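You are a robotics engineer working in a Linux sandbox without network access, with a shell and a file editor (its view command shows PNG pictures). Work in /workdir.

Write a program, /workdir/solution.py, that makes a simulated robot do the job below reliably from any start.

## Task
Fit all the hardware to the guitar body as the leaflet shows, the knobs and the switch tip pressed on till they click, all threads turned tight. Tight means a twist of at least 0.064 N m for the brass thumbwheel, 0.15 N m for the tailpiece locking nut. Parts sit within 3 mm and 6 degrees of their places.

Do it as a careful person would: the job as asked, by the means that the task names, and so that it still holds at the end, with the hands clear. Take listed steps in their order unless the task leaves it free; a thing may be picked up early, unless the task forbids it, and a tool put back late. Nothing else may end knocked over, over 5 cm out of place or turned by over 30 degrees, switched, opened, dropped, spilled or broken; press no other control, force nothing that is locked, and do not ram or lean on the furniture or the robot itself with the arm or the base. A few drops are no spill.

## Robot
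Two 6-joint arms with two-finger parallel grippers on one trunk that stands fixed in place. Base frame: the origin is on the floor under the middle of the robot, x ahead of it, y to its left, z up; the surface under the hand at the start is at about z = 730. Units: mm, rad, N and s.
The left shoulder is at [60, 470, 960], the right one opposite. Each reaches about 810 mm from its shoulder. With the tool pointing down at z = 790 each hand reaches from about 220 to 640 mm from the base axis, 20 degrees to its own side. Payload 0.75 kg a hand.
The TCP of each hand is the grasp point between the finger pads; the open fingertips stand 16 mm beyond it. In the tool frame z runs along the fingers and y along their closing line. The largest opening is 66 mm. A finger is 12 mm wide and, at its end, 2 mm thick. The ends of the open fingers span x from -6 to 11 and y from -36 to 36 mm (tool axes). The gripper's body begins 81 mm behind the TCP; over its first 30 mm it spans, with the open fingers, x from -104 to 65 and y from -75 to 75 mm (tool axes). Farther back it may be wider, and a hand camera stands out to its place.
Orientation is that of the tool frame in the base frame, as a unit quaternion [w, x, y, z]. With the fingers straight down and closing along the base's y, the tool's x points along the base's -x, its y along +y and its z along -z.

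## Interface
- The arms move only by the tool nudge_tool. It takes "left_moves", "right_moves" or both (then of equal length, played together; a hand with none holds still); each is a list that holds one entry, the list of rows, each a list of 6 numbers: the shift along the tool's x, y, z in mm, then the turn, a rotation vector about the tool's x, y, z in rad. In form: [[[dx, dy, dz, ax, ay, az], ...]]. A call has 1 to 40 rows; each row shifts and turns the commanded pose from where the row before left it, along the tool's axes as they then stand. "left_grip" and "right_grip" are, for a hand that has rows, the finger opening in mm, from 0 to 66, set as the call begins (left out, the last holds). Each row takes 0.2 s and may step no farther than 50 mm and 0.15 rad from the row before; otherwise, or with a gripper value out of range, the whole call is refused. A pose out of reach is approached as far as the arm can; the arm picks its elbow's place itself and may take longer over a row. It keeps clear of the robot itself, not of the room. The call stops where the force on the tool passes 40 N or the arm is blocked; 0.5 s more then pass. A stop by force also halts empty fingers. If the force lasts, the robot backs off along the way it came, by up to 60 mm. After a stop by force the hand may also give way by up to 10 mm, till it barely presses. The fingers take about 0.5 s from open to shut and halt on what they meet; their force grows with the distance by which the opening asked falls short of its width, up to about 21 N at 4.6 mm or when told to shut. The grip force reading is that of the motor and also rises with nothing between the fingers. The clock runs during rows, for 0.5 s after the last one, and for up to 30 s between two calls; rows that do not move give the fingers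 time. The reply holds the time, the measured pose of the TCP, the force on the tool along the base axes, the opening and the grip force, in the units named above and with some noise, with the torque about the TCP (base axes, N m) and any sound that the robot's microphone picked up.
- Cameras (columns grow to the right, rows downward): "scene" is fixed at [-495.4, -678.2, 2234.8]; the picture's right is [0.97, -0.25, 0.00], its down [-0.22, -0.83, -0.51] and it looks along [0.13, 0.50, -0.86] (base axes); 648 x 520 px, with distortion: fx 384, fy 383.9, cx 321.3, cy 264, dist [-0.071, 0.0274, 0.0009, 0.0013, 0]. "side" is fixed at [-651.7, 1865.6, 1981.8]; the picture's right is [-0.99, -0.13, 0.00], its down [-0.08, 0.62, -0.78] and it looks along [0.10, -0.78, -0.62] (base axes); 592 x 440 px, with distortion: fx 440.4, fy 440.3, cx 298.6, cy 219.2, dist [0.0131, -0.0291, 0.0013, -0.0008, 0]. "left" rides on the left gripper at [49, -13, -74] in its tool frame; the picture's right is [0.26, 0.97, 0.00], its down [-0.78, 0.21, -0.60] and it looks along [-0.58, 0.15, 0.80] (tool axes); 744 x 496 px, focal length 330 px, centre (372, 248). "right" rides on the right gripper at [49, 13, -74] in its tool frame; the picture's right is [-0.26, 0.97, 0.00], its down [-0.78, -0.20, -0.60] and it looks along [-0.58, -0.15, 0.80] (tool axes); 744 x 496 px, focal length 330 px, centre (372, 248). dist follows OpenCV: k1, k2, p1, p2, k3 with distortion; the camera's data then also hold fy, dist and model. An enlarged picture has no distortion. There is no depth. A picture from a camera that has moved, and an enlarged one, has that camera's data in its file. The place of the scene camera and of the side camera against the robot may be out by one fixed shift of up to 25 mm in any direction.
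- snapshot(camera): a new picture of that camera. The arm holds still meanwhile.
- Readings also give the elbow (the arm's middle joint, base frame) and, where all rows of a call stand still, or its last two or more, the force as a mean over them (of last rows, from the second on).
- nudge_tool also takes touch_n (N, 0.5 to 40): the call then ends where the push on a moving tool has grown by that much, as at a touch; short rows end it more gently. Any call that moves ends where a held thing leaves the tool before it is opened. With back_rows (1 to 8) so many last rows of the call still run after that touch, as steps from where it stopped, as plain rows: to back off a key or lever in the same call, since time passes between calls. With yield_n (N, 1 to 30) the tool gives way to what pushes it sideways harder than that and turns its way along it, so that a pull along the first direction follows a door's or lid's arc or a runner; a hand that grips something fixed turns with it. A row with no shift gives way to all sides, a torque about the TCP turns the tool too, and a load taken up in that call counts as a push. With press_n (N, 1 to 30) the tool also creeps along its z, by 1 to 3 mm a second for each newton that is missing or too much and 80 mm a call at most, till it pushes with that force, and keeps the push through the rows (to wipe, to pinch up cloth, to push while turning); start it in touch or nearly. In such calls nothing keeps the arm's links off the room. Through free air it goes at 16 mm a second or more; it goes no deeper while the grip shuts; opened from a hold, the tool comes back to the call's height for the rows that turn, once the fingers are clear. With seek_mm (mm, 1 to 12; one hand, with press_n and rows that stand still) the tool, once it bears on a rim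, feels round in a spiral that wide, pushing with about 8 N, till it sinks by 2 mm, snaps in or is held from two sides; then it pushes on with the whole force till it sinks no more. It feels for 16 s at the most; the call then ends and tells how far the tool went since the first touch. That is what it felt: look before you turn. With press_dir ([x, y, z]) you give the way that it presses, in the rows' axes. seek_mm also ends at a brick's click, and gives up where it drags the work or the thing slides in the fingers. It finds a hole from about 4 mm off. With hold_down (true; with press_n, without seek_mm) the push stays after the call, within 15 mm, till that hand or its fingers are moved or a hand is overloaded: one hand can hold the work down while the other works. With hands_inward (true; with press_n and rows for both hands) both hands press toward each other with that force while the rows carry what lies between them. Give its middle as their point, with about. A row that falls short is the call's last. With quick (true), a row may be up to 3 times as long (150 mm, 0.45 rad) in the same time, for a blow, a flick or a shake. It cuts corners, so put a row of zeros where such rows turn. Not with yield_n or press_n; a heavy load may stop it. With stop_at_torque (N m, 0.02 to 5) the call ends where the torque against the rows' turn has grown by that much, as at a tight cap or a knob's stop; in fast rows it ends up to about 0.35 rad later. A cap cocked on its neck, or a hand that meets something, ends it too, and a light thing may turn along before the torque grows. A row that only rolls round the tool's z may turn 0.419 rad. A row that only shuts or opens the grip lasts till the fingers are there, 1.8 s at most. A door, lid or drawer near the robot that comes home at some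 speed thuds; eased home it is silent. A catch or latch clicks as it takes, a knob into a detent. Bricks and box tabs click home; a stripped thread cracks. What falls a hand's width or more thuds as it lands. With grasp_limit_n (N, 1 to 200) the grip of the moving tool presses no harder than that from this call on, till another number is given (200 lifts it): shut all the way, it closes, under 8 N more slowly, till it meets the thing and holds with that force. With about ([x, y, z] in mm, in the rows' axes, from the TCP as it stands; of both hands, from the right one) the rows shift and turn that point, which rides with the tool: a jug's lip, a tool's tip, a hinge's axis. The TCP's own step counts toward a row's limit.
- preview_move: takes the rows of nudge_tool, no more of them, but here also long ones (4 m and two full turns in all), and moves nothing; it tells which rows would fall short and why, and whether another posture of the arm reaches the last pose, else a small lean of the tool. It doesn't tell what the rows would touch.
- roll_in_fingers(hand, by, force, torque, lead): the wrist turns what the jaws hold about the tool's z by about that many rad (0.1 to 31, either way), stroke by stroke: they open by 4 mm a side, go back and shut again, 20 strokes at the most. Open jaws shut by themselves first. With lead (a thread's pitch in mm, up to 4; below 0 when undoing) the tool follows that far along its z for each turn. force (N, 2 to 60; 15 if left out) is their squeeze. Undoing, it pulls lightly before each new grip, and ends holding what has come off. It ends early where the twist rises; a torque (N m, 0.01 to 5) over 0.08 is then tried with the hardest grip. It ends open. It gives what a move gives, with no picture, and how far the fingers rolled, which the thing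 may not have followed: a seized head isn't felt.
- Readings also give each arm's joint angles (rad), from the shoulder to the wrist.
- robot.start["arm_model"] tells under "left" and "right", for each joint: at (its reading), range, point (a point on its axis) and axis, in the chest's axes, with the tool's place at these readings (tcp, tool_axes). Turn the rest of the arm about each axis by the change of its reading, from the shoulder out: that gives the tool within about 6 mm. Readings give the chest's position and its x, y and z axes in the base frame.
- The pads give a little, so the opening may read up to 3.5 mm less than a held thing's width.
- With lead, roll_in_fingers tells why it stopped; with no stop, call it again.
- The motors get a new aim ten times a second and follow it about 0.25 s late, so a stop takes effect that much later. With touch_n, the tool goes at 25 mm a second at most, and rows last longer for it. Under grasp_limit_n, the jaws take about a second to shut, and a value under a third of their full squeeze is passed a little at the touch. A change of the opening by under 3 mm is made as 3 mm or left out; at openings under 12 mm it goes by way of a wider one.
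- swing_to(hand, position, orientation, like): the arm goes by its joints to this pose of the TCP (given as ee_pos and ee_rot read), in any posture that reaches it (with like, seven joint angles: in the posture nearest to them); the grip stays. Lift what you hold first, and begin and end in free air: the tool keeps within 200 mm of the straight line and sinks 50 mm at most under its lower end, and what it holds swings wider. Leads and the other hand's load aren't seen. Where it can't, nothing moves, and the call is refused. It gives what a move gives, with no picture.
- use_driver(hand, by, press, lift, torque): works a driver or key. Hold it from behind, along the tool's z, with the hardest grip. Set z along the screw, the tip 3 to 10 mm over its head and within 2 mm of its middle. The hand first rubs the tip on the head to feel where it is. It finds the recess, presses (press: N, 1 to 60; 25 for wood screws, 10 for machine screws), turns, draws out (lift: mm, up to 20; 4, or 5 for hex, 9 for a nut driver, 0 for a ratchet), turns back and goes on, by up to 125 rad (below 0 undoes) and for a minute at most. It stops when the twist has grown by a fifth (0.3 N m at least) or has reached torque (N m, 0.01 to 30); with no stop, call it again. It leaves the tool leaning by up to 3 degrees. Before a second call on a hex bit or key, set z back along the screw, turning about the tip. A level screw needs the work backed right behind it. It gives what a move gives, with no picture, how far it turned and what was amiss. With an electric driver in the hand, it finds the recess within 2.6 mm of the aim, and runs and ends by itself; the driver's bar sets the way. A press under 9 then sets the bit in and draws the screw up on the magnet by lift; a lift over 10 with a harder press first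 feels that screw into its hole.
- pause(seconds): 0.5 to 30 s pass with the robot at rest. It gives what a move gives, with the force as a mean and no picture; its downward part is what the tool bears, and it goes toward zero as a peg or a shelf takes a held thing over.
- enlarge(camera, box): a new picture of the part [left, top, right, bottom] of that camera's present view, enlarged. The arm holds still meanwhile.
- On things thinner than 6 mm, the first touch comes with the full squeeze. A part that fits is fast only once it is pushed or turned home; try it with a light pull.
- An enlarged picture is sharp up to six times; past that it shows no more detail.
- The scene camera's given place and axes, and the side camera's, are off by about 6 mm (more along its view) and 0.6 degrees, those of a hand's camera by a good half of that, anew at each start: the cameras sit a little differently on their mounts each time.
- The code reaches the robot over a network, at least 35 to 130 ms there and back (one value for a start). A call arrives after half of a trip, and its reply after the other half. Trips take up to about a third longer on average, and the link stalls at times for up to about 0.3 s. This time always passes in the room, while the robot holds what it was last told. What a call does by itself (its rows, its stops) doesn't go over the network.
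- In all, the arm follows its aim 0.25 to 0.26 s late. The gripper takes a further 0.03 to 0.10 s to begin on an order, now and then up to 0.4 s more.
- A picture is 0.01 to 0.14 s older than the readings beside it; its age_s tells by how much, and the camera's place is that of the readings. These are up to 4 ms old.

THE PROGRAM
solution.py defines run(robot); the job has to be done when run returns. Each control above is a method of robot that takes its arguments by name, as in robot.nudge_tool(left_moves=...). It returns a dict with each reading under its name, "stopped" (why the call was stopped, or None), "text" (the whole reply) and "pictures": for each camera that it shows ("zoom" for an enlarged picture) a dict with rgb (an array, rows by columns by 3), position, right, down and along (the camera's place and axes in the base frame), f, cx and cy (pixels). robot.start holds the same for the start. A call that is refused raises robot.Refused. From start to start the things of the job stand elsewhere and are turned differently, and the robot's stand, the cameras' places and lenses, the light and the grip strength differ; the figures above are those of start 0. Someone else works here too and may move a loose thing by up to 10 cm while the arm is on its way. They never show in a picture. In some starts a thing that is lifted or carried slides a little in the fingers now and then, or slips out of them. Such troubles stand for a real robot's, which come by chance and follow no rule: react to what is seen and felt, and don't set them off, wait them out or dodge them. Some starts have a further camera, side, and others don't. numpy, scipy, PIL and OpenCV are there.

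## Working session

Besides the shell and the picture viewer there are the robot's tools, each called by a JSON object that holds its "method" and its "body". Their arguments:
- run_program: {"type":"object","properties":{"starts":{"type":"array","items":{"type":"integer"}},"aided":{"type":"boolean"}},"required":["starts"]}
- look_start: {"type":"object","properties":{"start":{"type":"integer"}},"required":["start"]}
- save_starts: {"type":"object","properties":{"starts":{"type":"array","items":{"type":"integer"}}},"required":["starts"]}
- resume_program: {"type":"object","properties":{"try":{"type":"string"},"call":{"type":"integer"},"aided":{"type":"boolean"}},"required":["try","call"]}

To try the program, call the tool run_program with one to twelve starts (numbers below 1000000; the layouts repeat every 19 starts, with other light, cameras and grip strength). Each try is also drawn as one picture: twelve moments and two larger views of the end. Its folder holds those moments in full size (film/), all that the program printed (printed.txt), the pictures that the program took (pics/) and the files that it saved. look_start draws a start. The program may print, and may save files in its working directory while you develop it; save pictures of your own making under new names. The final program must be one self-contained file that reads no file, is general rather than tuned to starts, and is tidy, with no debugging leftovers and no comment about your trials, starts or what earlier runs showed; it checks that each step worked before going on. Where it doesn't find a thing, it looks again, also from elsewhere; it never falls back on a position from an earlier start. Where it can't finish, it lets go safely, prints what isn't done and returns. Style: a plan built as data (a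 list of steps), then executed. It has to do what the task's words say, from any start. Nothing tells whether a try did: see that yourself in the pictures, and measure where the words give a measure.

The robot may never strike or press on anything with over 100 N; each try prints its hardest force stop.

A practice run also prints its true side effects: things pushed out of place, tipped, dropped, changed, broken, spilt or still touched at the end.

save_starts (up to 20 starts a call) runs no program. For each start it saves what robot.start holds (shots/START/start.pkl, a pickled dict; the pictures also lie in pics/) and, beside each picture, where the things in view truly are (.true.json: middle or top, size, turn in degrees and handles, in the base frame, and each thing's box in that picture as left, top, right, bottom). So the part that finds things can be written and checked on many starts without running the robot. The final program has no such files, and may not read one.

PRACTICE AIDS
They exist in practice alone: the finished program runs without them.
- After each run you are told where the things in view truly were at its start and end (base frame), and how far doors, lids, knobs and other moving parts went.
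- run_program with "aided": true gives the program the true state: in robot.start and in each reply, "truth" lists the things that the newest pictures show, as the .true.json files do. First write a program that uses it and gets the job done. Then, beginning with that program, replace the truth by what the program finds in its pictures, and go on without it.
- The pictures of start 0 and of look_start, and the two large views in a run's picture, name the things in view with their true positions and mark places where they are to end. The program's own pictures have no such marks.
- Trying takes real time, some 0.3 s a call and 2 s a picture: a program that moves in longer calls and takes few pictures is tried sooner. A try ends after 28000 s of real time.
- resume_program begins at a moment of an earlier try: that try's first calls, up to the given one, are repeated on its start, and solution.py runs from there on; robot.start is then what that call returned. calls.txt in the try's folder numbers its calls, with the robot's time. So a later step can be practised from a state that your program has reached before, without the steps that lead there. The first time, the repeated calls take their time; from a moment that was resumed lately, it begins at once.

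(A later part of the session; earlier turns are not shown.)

{"method": "run_program", "body": {"starts": [1026,1027,1029,1030,1031,1034,1037,1040,1043,1044], "aided": true}}

```text
start 1026: the program ran to its end; ended at 2312 s after 1453 calls; force stops 0; side effects: none; picture: runs/035_start1026/film.png
truly, at the start (base frame, mm): maple pickup shim middle [339.0, -308.0, 743.0], turned -90.0 degrees; nickel pickup middle [440.0, -308.0, 749.0], turned -90.0 degrees; pickup surround middle [550.0, -308.0, 750.0], turned -90.0 degrees; maple pickup shim middle [329.0, -369.0, 743.0], turned -70.0 degrees; nickel pickup middle [458.0, -469.0, 740.0], turned -104.0 degrees; pickup surround middle [550.0, -384.0, 750.0], turned -90.0 degrees; six-saddle bridge middle [532.0, 240.0, 752.0], turned 0.0 degrees; tailpiece bar middle [578.0, 240.0, 754.0], turned 0.0 degrees; brass thumbwheel middle [482.0, 290.0, 749.0], turned 90.0 degrees; tailpiece locking nut middle [430.0, 278.0, 745.0], turned 90.0 degrees; brass thumbwheel middle [482.0, 238.0, 749.0], turned 90.0 degrees; tailpiece locking nut middle [430.0, 226.0, 745.0], turned 90.0 degrees; white volume knob middle [315.0, 327.0, 743.0], turned -38.0 degrees; white volume knob middle [424.0, 183.0, 746.0], turned 122.0 degrees; black tone knob middle [365.0, 243.0, 746.0], turned 148.0 degrees; black tone knob middle [283.0, 210.0, 746.0], turned -105.0 degrees
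truly, at the end (base frame, mm): maple pickup shim middle [449.0, -49.0, 769.0], turned -90.0 degrees; nickel pickup middle [449.0, -48.0, 783.0], turned 90.0 degrees; pickup surround middle [449.0, -48.0, 785.0], turned -90.0 degrees; nickel pickup middle [450.0, -139.0, 783.0], turned 90.0 degrees; pickup surround middle [450.0, -138.0, 785.0], turned -90.0 degrees; six-saddle bridge middle [449.0, -2.0, 795.0], turned 90.0 degrees; tailpiece bar middle [448.0, 52.0, 792.0], turned 90.0 degrees; brass thumbwheel middle [485.0, -1.0, 786.0], turned -71.0 degrees; tailpiece locking nut middle [489.0, 53.0, 802.0], turned -109.0 degrees; brass thumbwheel middle [411.0, -1.0, 786.0], turned 46.0 degrees; tailpiece locking nut middle [407.0, 53.0, 802.0], turned -23.0 degrees; white volume knob middle [322.0, 22.0, 791.0], turned -137.0 degrees; white volume knob middle [357.0, -18.0, 791.0], turned 63.0 degrees; black tone knob middle [340.0, 92.0, 791.0], turned -133.0 degrees; black tone knob middle [360.0, 46.0, 791.0], turned -149.0 degrees; switch tip middle [537.0, -183.0, 796.0], turned -17.0 degrees
shim at (0, 0): the shim isn't at [-110. -258.    5.]
shim at (0, 0): the fingers don't get down
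left: []
rss 260 calls 1453 pics 266 t 2311.6 real 4056 cpu 140

start 1027: the program ran to its end; ended at 2249 s after 1395 calls; force stops 0; side effects: none; picture: runs/035_start1027/film.png
truly, at the start (base frame, mm): maple pickup shim middle [339.0, -208.0, 743.0], turned -90.0 degrees; nickel pickup middle [451.0, -226.0, 749.0], turned 95.0 degrees; pickup surround middle [550.0, -208.0, 750.0], turned -90.0 degrees; maple pickup shim middle [293.0, -288.0, 743.0], turned -62.0 degrees; nickel pickup middle [438.0, -310.0, 749.0], turned -170.0 degrees; pickup surround middle [550.0, -284.0, 750.0], turned -90.0 degrees; six-saddle bridge middle [532.0, 340.0, 752.0], turned 0.0 degrees; tailpiece bar middle [578.0, 340.0, 754.0], turned 0.0 degrees; brass thumbwheel middle [482.0, 390.0, 749.0], turned 90.0 degrees; tailpiece locking nut middle [430.0, 419.0, 745.0], turned -149.0 degrees; brass thumbwheel middle [482.0, 338.0, 749.0], turned 90.0 degrees; tailpiece locking nut middle [430.0, 326.0, 745.0], turned 90.0 degrees; white volume knob middle [382.0, 401.0, 746.0], turned -45.0 degrees; white volume knob middle [291.0, 302.0, 746.0], turned 179.0 degrees; black tone knob middle [269.0, 230.0, 742.0], turned 148.0 degrees; black tone knob middle [491.0, 438.0, 737.0], turned -24.0 degrees
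truly, at the end (base frame, mm): maple pickup shim middle [450.0, 51.0, 769.0], turned 90.0 degrees; nickel pickup middle [450.0, 51.0, 783.0], turned -90.0 degrees; pickup surround middle [450.0, 51.0, 785.0], turned -90.0 degrees; maple pickup shim middle [450.0, -40.0, 769.0], turned 90.0 degrees; nickel pickup middle [450.0, -39.0, 783.0], turned -90.0 degrees; pickup surround middle [450.0, -39.0, 785.0], turned -90.0 degrees; six-saddle bridge middle [448.0, 98.0, 795.0], turned -90.0 degrees; tailpiece bar middle [449.0, 151.0, 792.0], turned -90.0 degrees; brass thumbwheel middle [486.0, 98.0, 786.0], turned -172.0 degrees; tailpiece locking nut middle [490.0, 152.0, 802.0], turned 166.0 degrees; white volume knob middle [323.0, 122.0, 791.0], turned -105.0 degrees; white volume knob middle [357.0, 82.0, 791.0], turned 176.0 degrees; black tone knob middle [361.0, 146.0, 791.0], turned -171.0 degrees; black tone knob middle [341.0, 192.0, 791.0], turned -140.0 degrees; switch tip middle [537.0, -84.0, 797.0], turned -104.0 degrees; yellow power plug middle [543.0, -499.0, 736.0], turned 92.0 degrees
left: []
rss 229 calls 1395 pics 276 t 2249.2 real 3758 cpu 126

start 1029: the program ran to its end; ended at 2655 s after 1683 calls; force stops 0; side effects: none; picture: runs/035_start1029/film.png
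truly, at the start (base frame, mm): maple pickup shim middle [419.0, -261.0, 743.0], turned 122.0 degrees; nickel pickup middle [540.0, -258.0, 749.0], turned -90.0 degrees; pickup surround middle [650.0, -258.0, 750.0], turned -90.0 degrees; maple pickup shim middle [428.0, -351.0, 743.0], turned -32.0 degrees; nickel pickup middle [540.0, -334.0, 749.0], turned -90.0 degrees; pickup surround middle [650.0, -334.0, 750.0], turned -90.0 degrees; six-saddle bridge middle [632.0, 290.0, 752.0], turned 0.0 degrees; tailpiece bar middle [678.0, 290.0, 754.0], turned 0.0 degrees; brass thumbwheel middle [582.0, 340.0, 749.0], turned 90.0 degrees; tailpiece locking nut middle [530.0, 328.0, 745.0], turned 90.0 degrees; brass thumbwheel middle [582.0, 288.0, 749.0], turned 90.0 degrees; tailpiece locking nut middle [530.0, 276.0, 745.0], turned 90.0 degrees; white volume knob middle [369.0, 193.0, 742.0], turned -102.0 degrees; white volume knob middle [420.0, 255.0, 746.0], turned -18.0 degrees; black tone knob middle [472.0, 234.0, 746.0], turned 132.0 degrees; black tone knob middle [487.0, 388.0, 737.0], turned 178.0 degrees
truly, at the end (base frame, mm): maple pickup shim middle [549.0, 2.0, 769.0], turned -90.0 degrees; nickel pickup middle [549.0, 1.0, 783.0], turned -91.0 degrees; pickup surround middle [549.0, 2.0, 785.0], turned -91.0 degrees; maple pickup shim middle [548.0, -89.0, 769.0], turned 90.0 degrees; nickel pickup middle [549.0, -88.0, 783.0], turned -90.0 degrees; pickup surround middle [550.0, -87.0, 785.0], turned -90.0 degrees; six-saddle bridge middle [548.0, 50.0, 795.0], turned 90.0 degrees; tailpiece bar middle [548.0, 103.0, 792.0], turned 89.0 degrees; white volume knob middle [456.0, 33.0, 791.0], turned -16.0 degrees; white volume knob middle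 [422.0, 73.0, 791.0], turned -53.0 degrees; black tone knob middle [460.0, 97.0, 791.0], turned 36.0 degrees; black tone knob middle [440.0, 143.0, 791.0], turned 76.0 degrees; switch tip middle [636.0, -132.0, 795.0], turned -24.0 degrees
truly, parts that move: mailer left front ear turns from 90 (shut) to 0 (open) degrees: -0 at the start, -0 to -0 on the way, -0 at the end; mailer front wall turns from 90 (shut) to 0 (open) degrees: 0 at the start, 0 to 0 on the way, 0 at the end; mailer right front ear turns from 90 (shut) to 0 (open) degrees: -0 at the start, -0 to -0 on the way, -0 at the end
left: []
rss 233 calls 1683 pics 264 t 2655.2 real 4456 cpu 105

start 1030: the program ran to its end; ended at 2109 s after 1347 calls; force stops 0; side effects: none; picture: runs/035_start1030/film.png
truly, at the start (base frame, mm): maple pickup shim middle [301.0, -184.0, 743.0], turned -90.0 degrees; nickel pickup middle [440.0, -208.0, 749.0], turned -90.0 degrees; pickup surround middle [550.0, -208.0, 750.0], turned -90.0 degrees; maple pickup shim middle [308.0, -297.0, 743.0], turned 113.0 degrees; nickel pickup middle [444.0, -308.0, 749.0], turned 151.0 degrees; pickup surround middle [550.0, -284.0, 750.0], turned -90.0 degrees; six-saddle bridge middle [532.0, 340.0, 752.0], turned 0.0 degrees; tailpiece bar middle [578.0, 340.0, 754.0], turned 0.0 degrees; brass thumbwheel middle [482.0, 390.0, 749.0], turned 90.0 degrees; tailpiece locking nut middle [444.0, 363.0, 745.0], turned 44.0 degrees; brass thumbwheel middle [482.0, 338.0, 749.0], turned 90.0 degrees; tailpiece locking nut middle [430.0, 326.0, 745.0], turned 90.0 degrees; white volume knob middle [366.0, 418.0, 746.0], turned 95.0 degrees; white volume knob middle [376.0, 366.0, 746.0],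 turned -66.0 degrees; sunburst guitar body middle [449.0, 50.0, 771.0], turned -90.0 degrees; teal job board middle [444.0, 50.0, 740.0], turned -90.0 degrees
truly, at the end (base frame, mm): maple pickup shim middle [449.0, 52.0, 769.0], turned 90.0 degrees; nickel pickup middle [449.0, 51.0, 783.0], turned 90.0 degrees; pickup surround middle [449.0, 51.0, 785.0], turned -90.0 degrees; maple pickup shim middle [449.0, -40.0, 769.0], turned -90.0 degrees; nickel pickup middle [449.0, -39.0, 783.0], turned -91.0 degrees; pickup surround middle [449.0, -39.0, 785.0], turned -91.0 degrees; six-saddle bridge middle [447.0, 99.0, 795.0], turned -90.0 degrees; tailpiece bar middle [448.0, 152.0, 792.0], turned -90.0 degrees; white volume knob middle [322.0, 122.0, 791.0], turned 179.0 degrees; white volume knob middle [356.0, 82.0, 791.0], turned -13.0 degrees; black tone knob middle [340.0, 192.0, 791.0], turned 43.0 degrees; black tone knob middle [360.0, 146.0, 791.0], turned -83.0 degrees; switch tip middle [536.0, -83.0, 795.0], turned 101.0 degrees; yellow power plug middle [543.0, -499.0, 736.0], turned 92.0 degrees; white power plug middle [582.0, -464.0, 736.0], turned 91.0 degrees; black power plug middle [621.0, -494.0, 736.0], turned 91.0 degrees
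left: []
rss 231 calls 1347 pics 252 t 2108.7 real 3462 cpu 94

start 1031: the program ran to its end; ended at 2488 s after 1564 calls; force stops 0; side effects: none; picture: runs/035_start1031/film.png
truly, at the start (base frame, mm): maple pickup shim middle [389.0, -308.0, 743.0], turned -90.0 degrees; nickel pickup middle [490.0, -308.0, 749.0], turned -90.0 degrees; pickup surround middle [600.0, -308.0, 750.0], turned -90.0 degrees; maple pickup shim middle [339.0, -414.0, 743.0], turned 78.0 degrees; nickel pickup middle [628.0, -453.0, 740.0], turned -93.0 degrees; pickup surround middle [600.0, -384.0, 750.0], turned -90.0 degrees; six-saddle bridge middle [582.0, 240.0, 752.0], turned 0.0 degrees; tailpiece bar middle [628.0, 240.0, 754.0], turned 0.0 degrees; brass thumbwheel middle [532.0, 290.0, 749.0], turned 90.0 degrees; tailpiece locking nut middle [484.0, 335.0, 739.0], turned -1.0 degrees; brass thumbwheel middle [532.0, 238.0, 749.0], turned 90.0 degrees; tailpiece locking nut middle [480.0, 226.0, 745.0], turned 90.0 degrees; white volume knob middle [331.0, 310.0, 746.0], turned -176.0 degrees; white volume knob middle [403.0, 286.0, 746.0], turned 119.0 degrees; black tone knob middle [414.0, 336.0, 737.0], turned -79.0 degrees; black tone knob middle [334.0, 218.0, 746.0], turned 56.0 degrees
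truly, at the end (base frame, mm): maple pickup shim middle [499.0, -47.0, 769.0], turned 90.0 degrees; nickel pickup middle [499.0, -47.0, 783.0], turned 90.0 degrees; pickup surround middle [500.0, -47.0, 785.0], turned -90.0 degrees; maple pickup shim middle [499.0, -136.0, 769.0], turned -90.0 degrees; nickel pickup middle [499.0, -138.0, 783.0], turned -90.0 degrees; pickup surround middle [499.0, -138.0, 785.0], turned -90.0 degrees; six-saddle bridge middle [499.0, 0.0, 795.0], turned 90.0 degrees; tailpiece bar middle [499.0, 54.0, 792.0], turned 90.0 degrees; brass thumbwheel middle [461.0, 0.0, 786.0], turned -54.0 degrees; white volume knob middle [372.0, 24.0, 791.0], turned -151.0 degrees; black tone knob middle [390.0, 94.0, 791.0], turned -158.0 degrees; black tone knob middle [410.0, 48.0, 791.0], turned 35.0 degrees; switch tip middle [587.0, -182.0, 795.0], turned 17.0 degrees; yellow power plug middle [593.0, -599.0, 736.0], turned 92.0 degrees
truly, parts that move: mailer left front ear turns from 90 (shut) to 0 (open) degrees: -0 at the start, -0 to -0 on the way, -0 at the end; mailer front wall turns from 90 (shut) to 0 (open) degrees: 0 at the start, 0 to 0 on the way, 0 at the end
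locking nut at (-41, 102): the locking nut isn't at [-19. 276.   6.]
left: []
rss 250 calls 1564 pics 266 t 2488.4 real 3959 cpu 104

start 1034: the program ran to its end; ended at 2550 s after 1609 calls; force stops 0; side effects: none; picture: runs/035_start1034/film.png
truly, at the start (base frame, mm): maple pickup shim middle [439.0, -258.0, 743.0], turned -90.0 degrees; nickel pickup middle [540.0, -258.0, 749.0], turned -90.0 degrees; pickup surround middle [650.0, -258.0, 750.0], turned -90.0 degrees; maple pickup shim middle [386.0, -360.0, 743.0], turned -157.0 degrees; nickel pickup middle [540.0, -334.0, 749.0], turned -90.0 degrees; pickup surround middle [650.0, -334.0, 750.0], turned -90.0 degrees; six-saddle bridge middle [632.0, 290.0, 752.0], turned 0.0 degrees; tailpiece bar middle [678.0, 290.0, 754.0], turned 0.0 degrees; brass thumbwheel middle [582.0, 340.0, 749.0], turned 90.0 degrees; tailpiece locking nut middle [530.0, 328.0, 745.0], turned 90.0 degrees; brass thumbwheel middle [582.0, 288.0, 749.0], turned 90.0 degrees; tailpiece locking nut middle [530.0, 276.0, 745.0], turned 90.0 degrees; white volume knob middle [420.0, 337.0, 746.0], turned -123.0 degrees; white volume knob middle [552.0, 390.0, 737.0], turned 141.0 degrees; black tone knob middle [382.0, 384.0, 737.0], turned -20.0 degrees; black tone knob middle [365.0, 287.0, 737.0], turned -70.0 degrees
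truly, at the end (base frame, mm): maple pickup shim middle [550.0, 0.0, 769.0], turned -91.0 degrees; nickel pickup middle [549.0, 1.0, 783.0], turned -91.0 degrees; pickup surround middle [548.0, 0.0, 785.0], turned -91.0 degrees; maple pickup shim middle [550.0, -90.0, 769.0], turned -90.0 degrees; nickel pickup middle [550.0, -89.0, 783.0], turned -90.0 degrees; pickup surround middle [550.0, -88.0, 785.0], turned -90.0 degrees; six-saddle bridge middle [550.0, 48.0, 795.0], turned 90.0 degrees; tailpiece bar middle [549.0, 102.0, 792.0], turned 90.0 degrees; brass thumbwheel middle [512.0, 48.0, 786.0], turned 49.0 degrees; tailpiece locking nut middle [508.0, 102.0, 802.0], turned 81.0 degrees; white volume knob middle [457.0, 32.0, 791.0], turned 124.0 degrees; white volume knob middle [423.0, 72.0, 791.0], turned 68.0 degrees; black tone knob middle [441.0, 142.0, 791.0], turned -95.0 degrees; black tone knob middle [461.0, 96.0, 791.0], turned -30.0 degrees; switch tip middle [637.0, -134.0, 795.0], turned -100.0 degrees
truly, parts that move: mailer front wall turns from 90 (shut) to 0 (open) degrees: 0 at the start, 0 to 0 on the way, 0 at the end
left: []
rss 228 calls 1609 pics 259 t 2549.8 real 4032 cpu 127

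start 1037: the program ran to its end; ended at 3888 s after 2071 calls; force stops 0; side effects: none; picture: runs/035_start1037/film.png
truly, at the start (base frame, mm): maple pickup shim middle [371.0, -271.0, 743.0], turned -177.0 degrees; nickel pickup middle [440.0, -258.0, 749.0], turned -90.0 degrees; pickup surround middle [550.0, -258.0, 750.0], turned -90.0 degrees; maple pickup shim middle [328.0, -366.0, 743.0], turned 129.0 degrees; nickel pickup middle [454.0, -358.0, 749.0], turned -76.0 degrees; pickup surround middle [550.0, -334.0, 750.0], turned -90.0 degrees; six-saddle bridge middle [532.0, 290.0, 752.0], turned 0.0 degrees; tailpiece bar middle [578.0, 290.0, 754.0], turned 0.0 degrees; brass thumbwheel middle [482.0, 340.0, 749.0], turned 90.0 degrees; tailpiece locking nut middle [439.0, 349.0, 745.0], turned -61.0 degrees; brass thumbwheel middle [482.0, 288.0, 749.0], turned 90.0 degrees; tailpiece locking nut middle [430.0, 276.0, 745.0], turned 90.0 degrees; white volume knob middle [350.0, 232.0, 746.0], turned -168.0 degrees; white volume knob middle [315.0, 342.0, 746.0], turned 180.0 degrees; black tone knob middle [269.0, 97.0, 742.0], turned -173.0 degrees; black tone knob middle [406.0, 235.0, 746.0], turned -92.0 degrees
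truly, at the end (base frame, mm): maple pickup shim middle [444.0, 6.0, 769.0], turned -87.0 degrees; nickel pickup middle [443.0, 5.0, 783.0], turned 93.0 degrees; pickup surround middle [443.0, 6.0, 785.0], turned -87.0 degrees; maple pickup shim middle [448.0, -84.0, 769.0], turned -87.0 degrees; nickel pickup middle [447.0, -84.0, 783.0], turned 92.0 degrees; pickup surround middle [447.0, -84.0, 785.0], turned 92.0 degrees; six-saddle bridge middle [440.0, 53.0, 795.0], turned 93.0 degrees; tailpiece bar middle [438.0, 107.0, 792.0], turned 93.0 degrees; brass thumbwheel middle [477.0, 55.0, 786.0], turned -154.0 degrees; tailpiece locking nut middle [479.0, 109.0, 802.0], turned -80.0 degrees; tailpiece locking nut middle [397.0, 105.0, 802.0], turned -122.0 degrees; white volume knob middle [349.0, 33.0, 791.0], turned 136.0 degrees; white volume knob middle [313.0, 71.0, 791.0], turned -120.0 degrees; black tone knob middle [350.0, 97.0, 791.0], turned -167.0 degrees; black tone knob middle [328.0, 142.0, 791.0], turned 110.0 degrees; switch tip middle [536.0, -125.0, 795.0], turned -96.0 degrees
shim at (0, 0): the right arm was stopped: stopped in row 10 (right hand): the held thing left the tool; the commanded pose is now the measured one
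locking nut at (41, 102): the fingers shut on 0.0 mm, not on the locking nut at (41, 102)
locking nut at (41, 102): the locking nut at (41, 102) isn't to be seen there
locking nut at (41, 102): no locking nut is to be found
SKIPPED locking nut at (41, 102)
left: []
rss 323 calls 2071 pics 508 t 3888.1 real 6100 cpu 475

start 1040: the program ran to its end; ended at 2269 s after 1384 calls; force stops 0; side effects: none; picture: runs/035_start1040/film.png
truly, at the start (base frame, mm): maple pickup shim middle [339.0, -208.0, 743.0], turned -90.0 degrees; nickel pickup middle [440.0, -208.0, 749.0], turned -90.0 degrees; pickup surround middle [550.0, -208.0, 750.0], turned -90.0 degrees; maple pickup shim middle [313.0, -314.0, 743.0], turned 31.0 degrees; nickel pickup middle [440.0, -284.0, 749.0], turned -90.0 degrees; pickup surround middle [550.0, -284.0, 750.0], turned -90.0 degrees; six-saddle bridge middle [532.0, 340.0, 752.0], turned 0.0 degrees; tailpiece bar middle [578.0, 340.0, 754.0], turned 0.0 degrees; brass thumbwheel middle [482.0, 390.0, 749.0], turned 90.0 degrees; tailpiece locking nut middle [417.0, 348.0, 745.0], turned -101.0 degrees; brass thumbwheel middle [482.0, 338.0, 749.0], turned 90.0 degrees; tailpiece locking nut middle [455.0, 437.0, 739.0], turned 6.0 degrees; white volume knob middle [361.0, 282.0, 746.0], turned -167.0 degrees; white volume knob middle [388.0, 407.0, 746.0], turned 69.0 degrees; black tone knob middle [305.0, 320.0, 746.0], turned 74.0 degrees; black tone knob middle [413.0, 305.0, 746.0], turned 54.0 degrees
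truly, at the end (base frame, mm): maple pickup shim middle [450.0, 51.0, 769.0], turned 90.0 degrees; nickel pickup middle [449.0, 51.0, 783.0], turned -90.0 degrees; pickup surround middle [449.0, 50.0, 785.0], turned -90.0 degrees; maple pickup shim middle [449.0, -39.0, 769.0], turned 90.0 degrees; nickel pickup middle [450.0, -39.0, 783.0], turned -90.0 degrees; pickup surround middle [450.0, -39.0, 785.0], turned -90.0 degrees; six-saddle bridge middle [449.0, 98.0, 795.0], turned -90.0 degrees; tailpiece bar middle [449.0, 152.0, 792.0], turned -90.0 degrees; tailpiece locking nut middle [408.0, 152.0, 802.0], turned -103.0 degrees; brass thumbwheel middle [412.0, 98.0, 786.0], turned 106.0 degrees; tailpiece locking nut middle [490.0, 152.0, 802.0], turned 95.0 degrees; white volume knob middle [357.0, 82.0, 791.0], turned 163.0 degrees; white volume knob middle [323.0, 122.0, 791.0], turned 149.0 degrees; black tone knob middle [341.0, 192.0, 791.0], turned 68.0 degrees; black tone knob middle [361.0, 146.0, 791.0], turned -134.0 degrees; switch tip middle [537.0, -84.0, 795.0], turned 165.0 degrees
switch tip at (88, -134): the left arm can't reach there
left: []
rss 234 calls 1384 pics 272 t 2268.8 real 4010 cpu 122

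start 1043: the program ran to its end; ended at 2726 s after 1749 calls; force stops 0; side effects: none; picture: runs/035_start1043/film.png
truly, at the start (base frame, mm): maple pickup shim middle [439.0, -158.0, 743.0], turned -90.0 degrees; nickel pickup middle [540.0, -158.0, 749.0], turned -90.0 degrees; pickup surround middle [650.0, -158.0, 750.0], turned -90.0 degrees; maple pickup shim middle [392.0, -286.0, 740.0], turned -52.0 degrees; nickel pickup middle [562.0, -304.0, 740.0], turned 66.0 degrees; pickup surround middle [650.0, -234.0, 750.0], turned -90.0 degrees; six-saddle bridge middle [632.0, 390.0, 752.0], turned 0.0 degrees; tailpiece bar middle [678.0, 390.0, 754.0], turned 0.0 degrees; brass thumbwheel middle [582.0, 440.0, 749.0], turned 90.0 degrees; tailpiece locking nut middle [530.0, 428.0, 745.0], turned 90.0 degrees; brass thumbwheel middle [582.0, 388.0, 749.0], turned 90.0 degrees; tailpiece locking nut middle [546.0, 367.0, 745.0], turned 175.0 degrees; white volume knob middle [476.0, 365.0, 746.0], turned -14.0 degrees; white volume knob middle [365.0, 330.0, 737.0], turned -77.0 degrees; black tone knob middle [423.0, 351.0, 746.0], turned 156.0 degrees; black tone knob middle [370.0, 422.0, 742.0], turned 176.0 degrees
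truly, at the end (base frame, mm): maple pickup shim middle [544.0, 99.0, 769.0], turned 90.0 degrees; nickel pickup middle [544.0, 100.0, 783.0], turned 90.0 degrees; pickup surround middle [544.0, 100.0, 785.0], turned 90.0 degrees; maple pickup shim middle [545.0, 10.0, 769.0], turned 90.0 degrees; nickel pickup middle [544.0, 12.0, 783.0], turned 90.0 degrees; pickup surround middle [545.0, 12.0, 785.0], turned -90.0 degrees; six-saddle bridge middle [543.0, 148.0, 795.0], turned 90.0 degrees; tailpiece bar middle [542.0, 202.0, 792.0], turned 90.0 degrees; white volume knob middle [416.0, 172.0, 791.0], turned -25.0 degrees; white volume knob middle [451.0, 132.0, 791.0], turned -77.0 degrees; black tone knob middle [454.0, 196.0, 791.0], turned 166.0 degrees; black tone knob middle [434.0, 242.0, 791.0], turned -156.0 degrees; switch tip middle [631.0, -33.0, 795.0], turned -152.0 degrees; yellow power plug middle [643.0, -449.0, 736.0], turned 92.0 degrees; sunburst guitar body middle [543.0, 101.0, 771.0], turned -90.0 degrees
truly, parts that move: mailer left inner wall turns from 90 (shut) to 0 (open) degrees: -0 at the start, -0 to -0 on the way, -0 at the end; mailer front wall turns from 90 (shut) to 0 (open) degrees: 0 at the start, 0 to 0 on the way, 0 at the end; mailer left front ear turns from 90 (shut) to 0 (open) degrees: -0 at the start, -0 to -0 on the way, -0 at the end; mailer left outer wall turns from 90 (shut) to 0 (open) degrees: -0 at the start, -0 to -0 on the way, -0 at the end; mailer right front ear turns from 90 (shut) to 0 (open) degrees: -0 at the start, -0 to -0 on the way, -0 at the end; mailer right outer wall turns from 90 (shut) to 0 (open) degrees: -0 at the start, -0 to -0 on the way, -0 at the end
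thumbwheel at (-37, 48): the thumbwheel at (-37, 48) stops short of its seat
thumbwheel at (-37, 48): the left arm was stopped: stopped in row 26 (left hand): the held thing left the tool; the commanded pose is now the measured one
switch tip at (88, -134): the switch tip isn't at [-62. 368.   6.]
left: []
rss 247 calls 1749 pics 322 t 2725.8 real 4754 cpu 149

start 1044: the program ran to its end; ended at 2220 s after 1380 calls; force stops 0; side effects: none; picture: runs/035_start1044/film.png
truly, at the start (base frame, mm): maple pickup shim middle [294.0, -214.0, 743.0], turned -114.0 degrees; nickel pickup middle [440.0, -208.0, 749.0], turned -90.0 degrees; pickup surround middle [550.0, -208.0, 750.0], turned -90.0 degrees; maple pickup shim middle [301.0, -336.0, 740.0], turned 157.0 degrees; nickel pickup middle [441.0, -340.0, 745.0], turned 100.0 degrees; pickup surround middle [550.0, -284.0, 750.0], turned -90.0 degrees; six-saddle bridge middle [532.0, 340.0, 752.0], turned 0.0 degrees; tailpiece bar middle [578.0, 340.0, 754.0], turned 0.0 degrees; brass thumbwheel middle [482.0, 390.0, 749.0], turned 90.0 degrees; tailpiece locking nut middle [430.0, 378.0, 745.0], turned 90.0 degrees; brass thumbwheel middle [482.0, 338.0, 749.0], turned 90.0 degrees; tailpiece locking nut middle [471.0, 439.0, 739.0], turned -176.0 degrees; white volume knob middle [271.0, 437.0, 737.0], turned -75.0 degrees; white volume knob middle [264.0, 220.0, 737.0], turned -79.0 degrees; black tone knob middle [262.0, 355.0, 737.0], turned 167.0 degrees; black tone knob middle [402.0, 438.0, 737.0], turned -69.0 degrees
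truly, at the end (base frame, mm): maple pickup shim middle [449.0, 52.0, 769.0], turned 90.0 degrees; nickel pickup middle [449.0, 52.0, 783.0], turned -90.0 degrees; pickup surround middle [449.0, 52.0, 785.0], turned -90.0 degrees; maple pickup shim middle [448.0, -39.0, 769.0], turned -90.0 degrees; nickel pickup middle [449.0, -38.0, 783.0], turned -90.0 degrees; pickup surround middle [449.0, -38.0, 785.0], turned -90.0 degrees; six-saddle bridge middle [448.0, 100.0, 795.0], turned 90.0 degrees; tailpiece bar middle [448.0, 153.0, 792.0], turned -89.0 degrees; brass thumbwheel middle [485.0, 99.0, 786.0], turned 168.0 degrees; tailpiece locking nut middle [406.0, 153.0, 802.0], turned -106.0 degrees; brass thumbwheel middle [411.0, 99.0, 786.0], turned 106.0 degrees; tailpiece locking nut middle [488.0, 153.0, 802.0], turned -120.0 degrees; white volume knob middle [321.0, 123.0, 791.0], turned -34.0 degrees; white volume knob middle [356.0, 83.0, 791.0], turned -83.0 degrees; black tone knob middle [359.0, 147.0, 791.0], turned 178.0 degrees; black tone knob middle [339.0, 193.0, 791.0], turned -176.0 degrees
left: []
rss 223 calls 1380 pics 266 t 2219.9 real 3247 cpu 87
```

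```bash
cd /workdir; ls; ls runs | tail -12; wc -l src/*.py; cat dev/build.sh
```

```text
__pycache__
dev
old
pics
runs
shots
solution.py
src
start0
034_start358
034_start359
035_start1026
035_start1027
035_start1029
035_start1030
035_start1031
035_start1034
035_start1037
035_start1040
035_start1043
035_start1044
   120 src/a_geometry.py
   195 src/b_edges.py
   182 src/c_shapes.py
   347 src/d_arm.py
    82 src/e_bench.py
    91 src/f_sight.py
   132 src/g_travel.py
   258 src/h_find.py
   188 src/i_grasp.py
   282 src/j_handle.py
   335 src/k_job.py
  2212 total
#!/bin/bash
# build.sh [dev scripts]: concatenates src (+ dev logging + scripts) into solution.py
cd /workdir
if [ -n "$1" ]; then (cat src/*.py dev/devlog.py; cd dev; cat "$@") > solution.py; else cat src/*.py > solution.py; fi
python3 -m py_compile solution.py && wc -l solution.py
```

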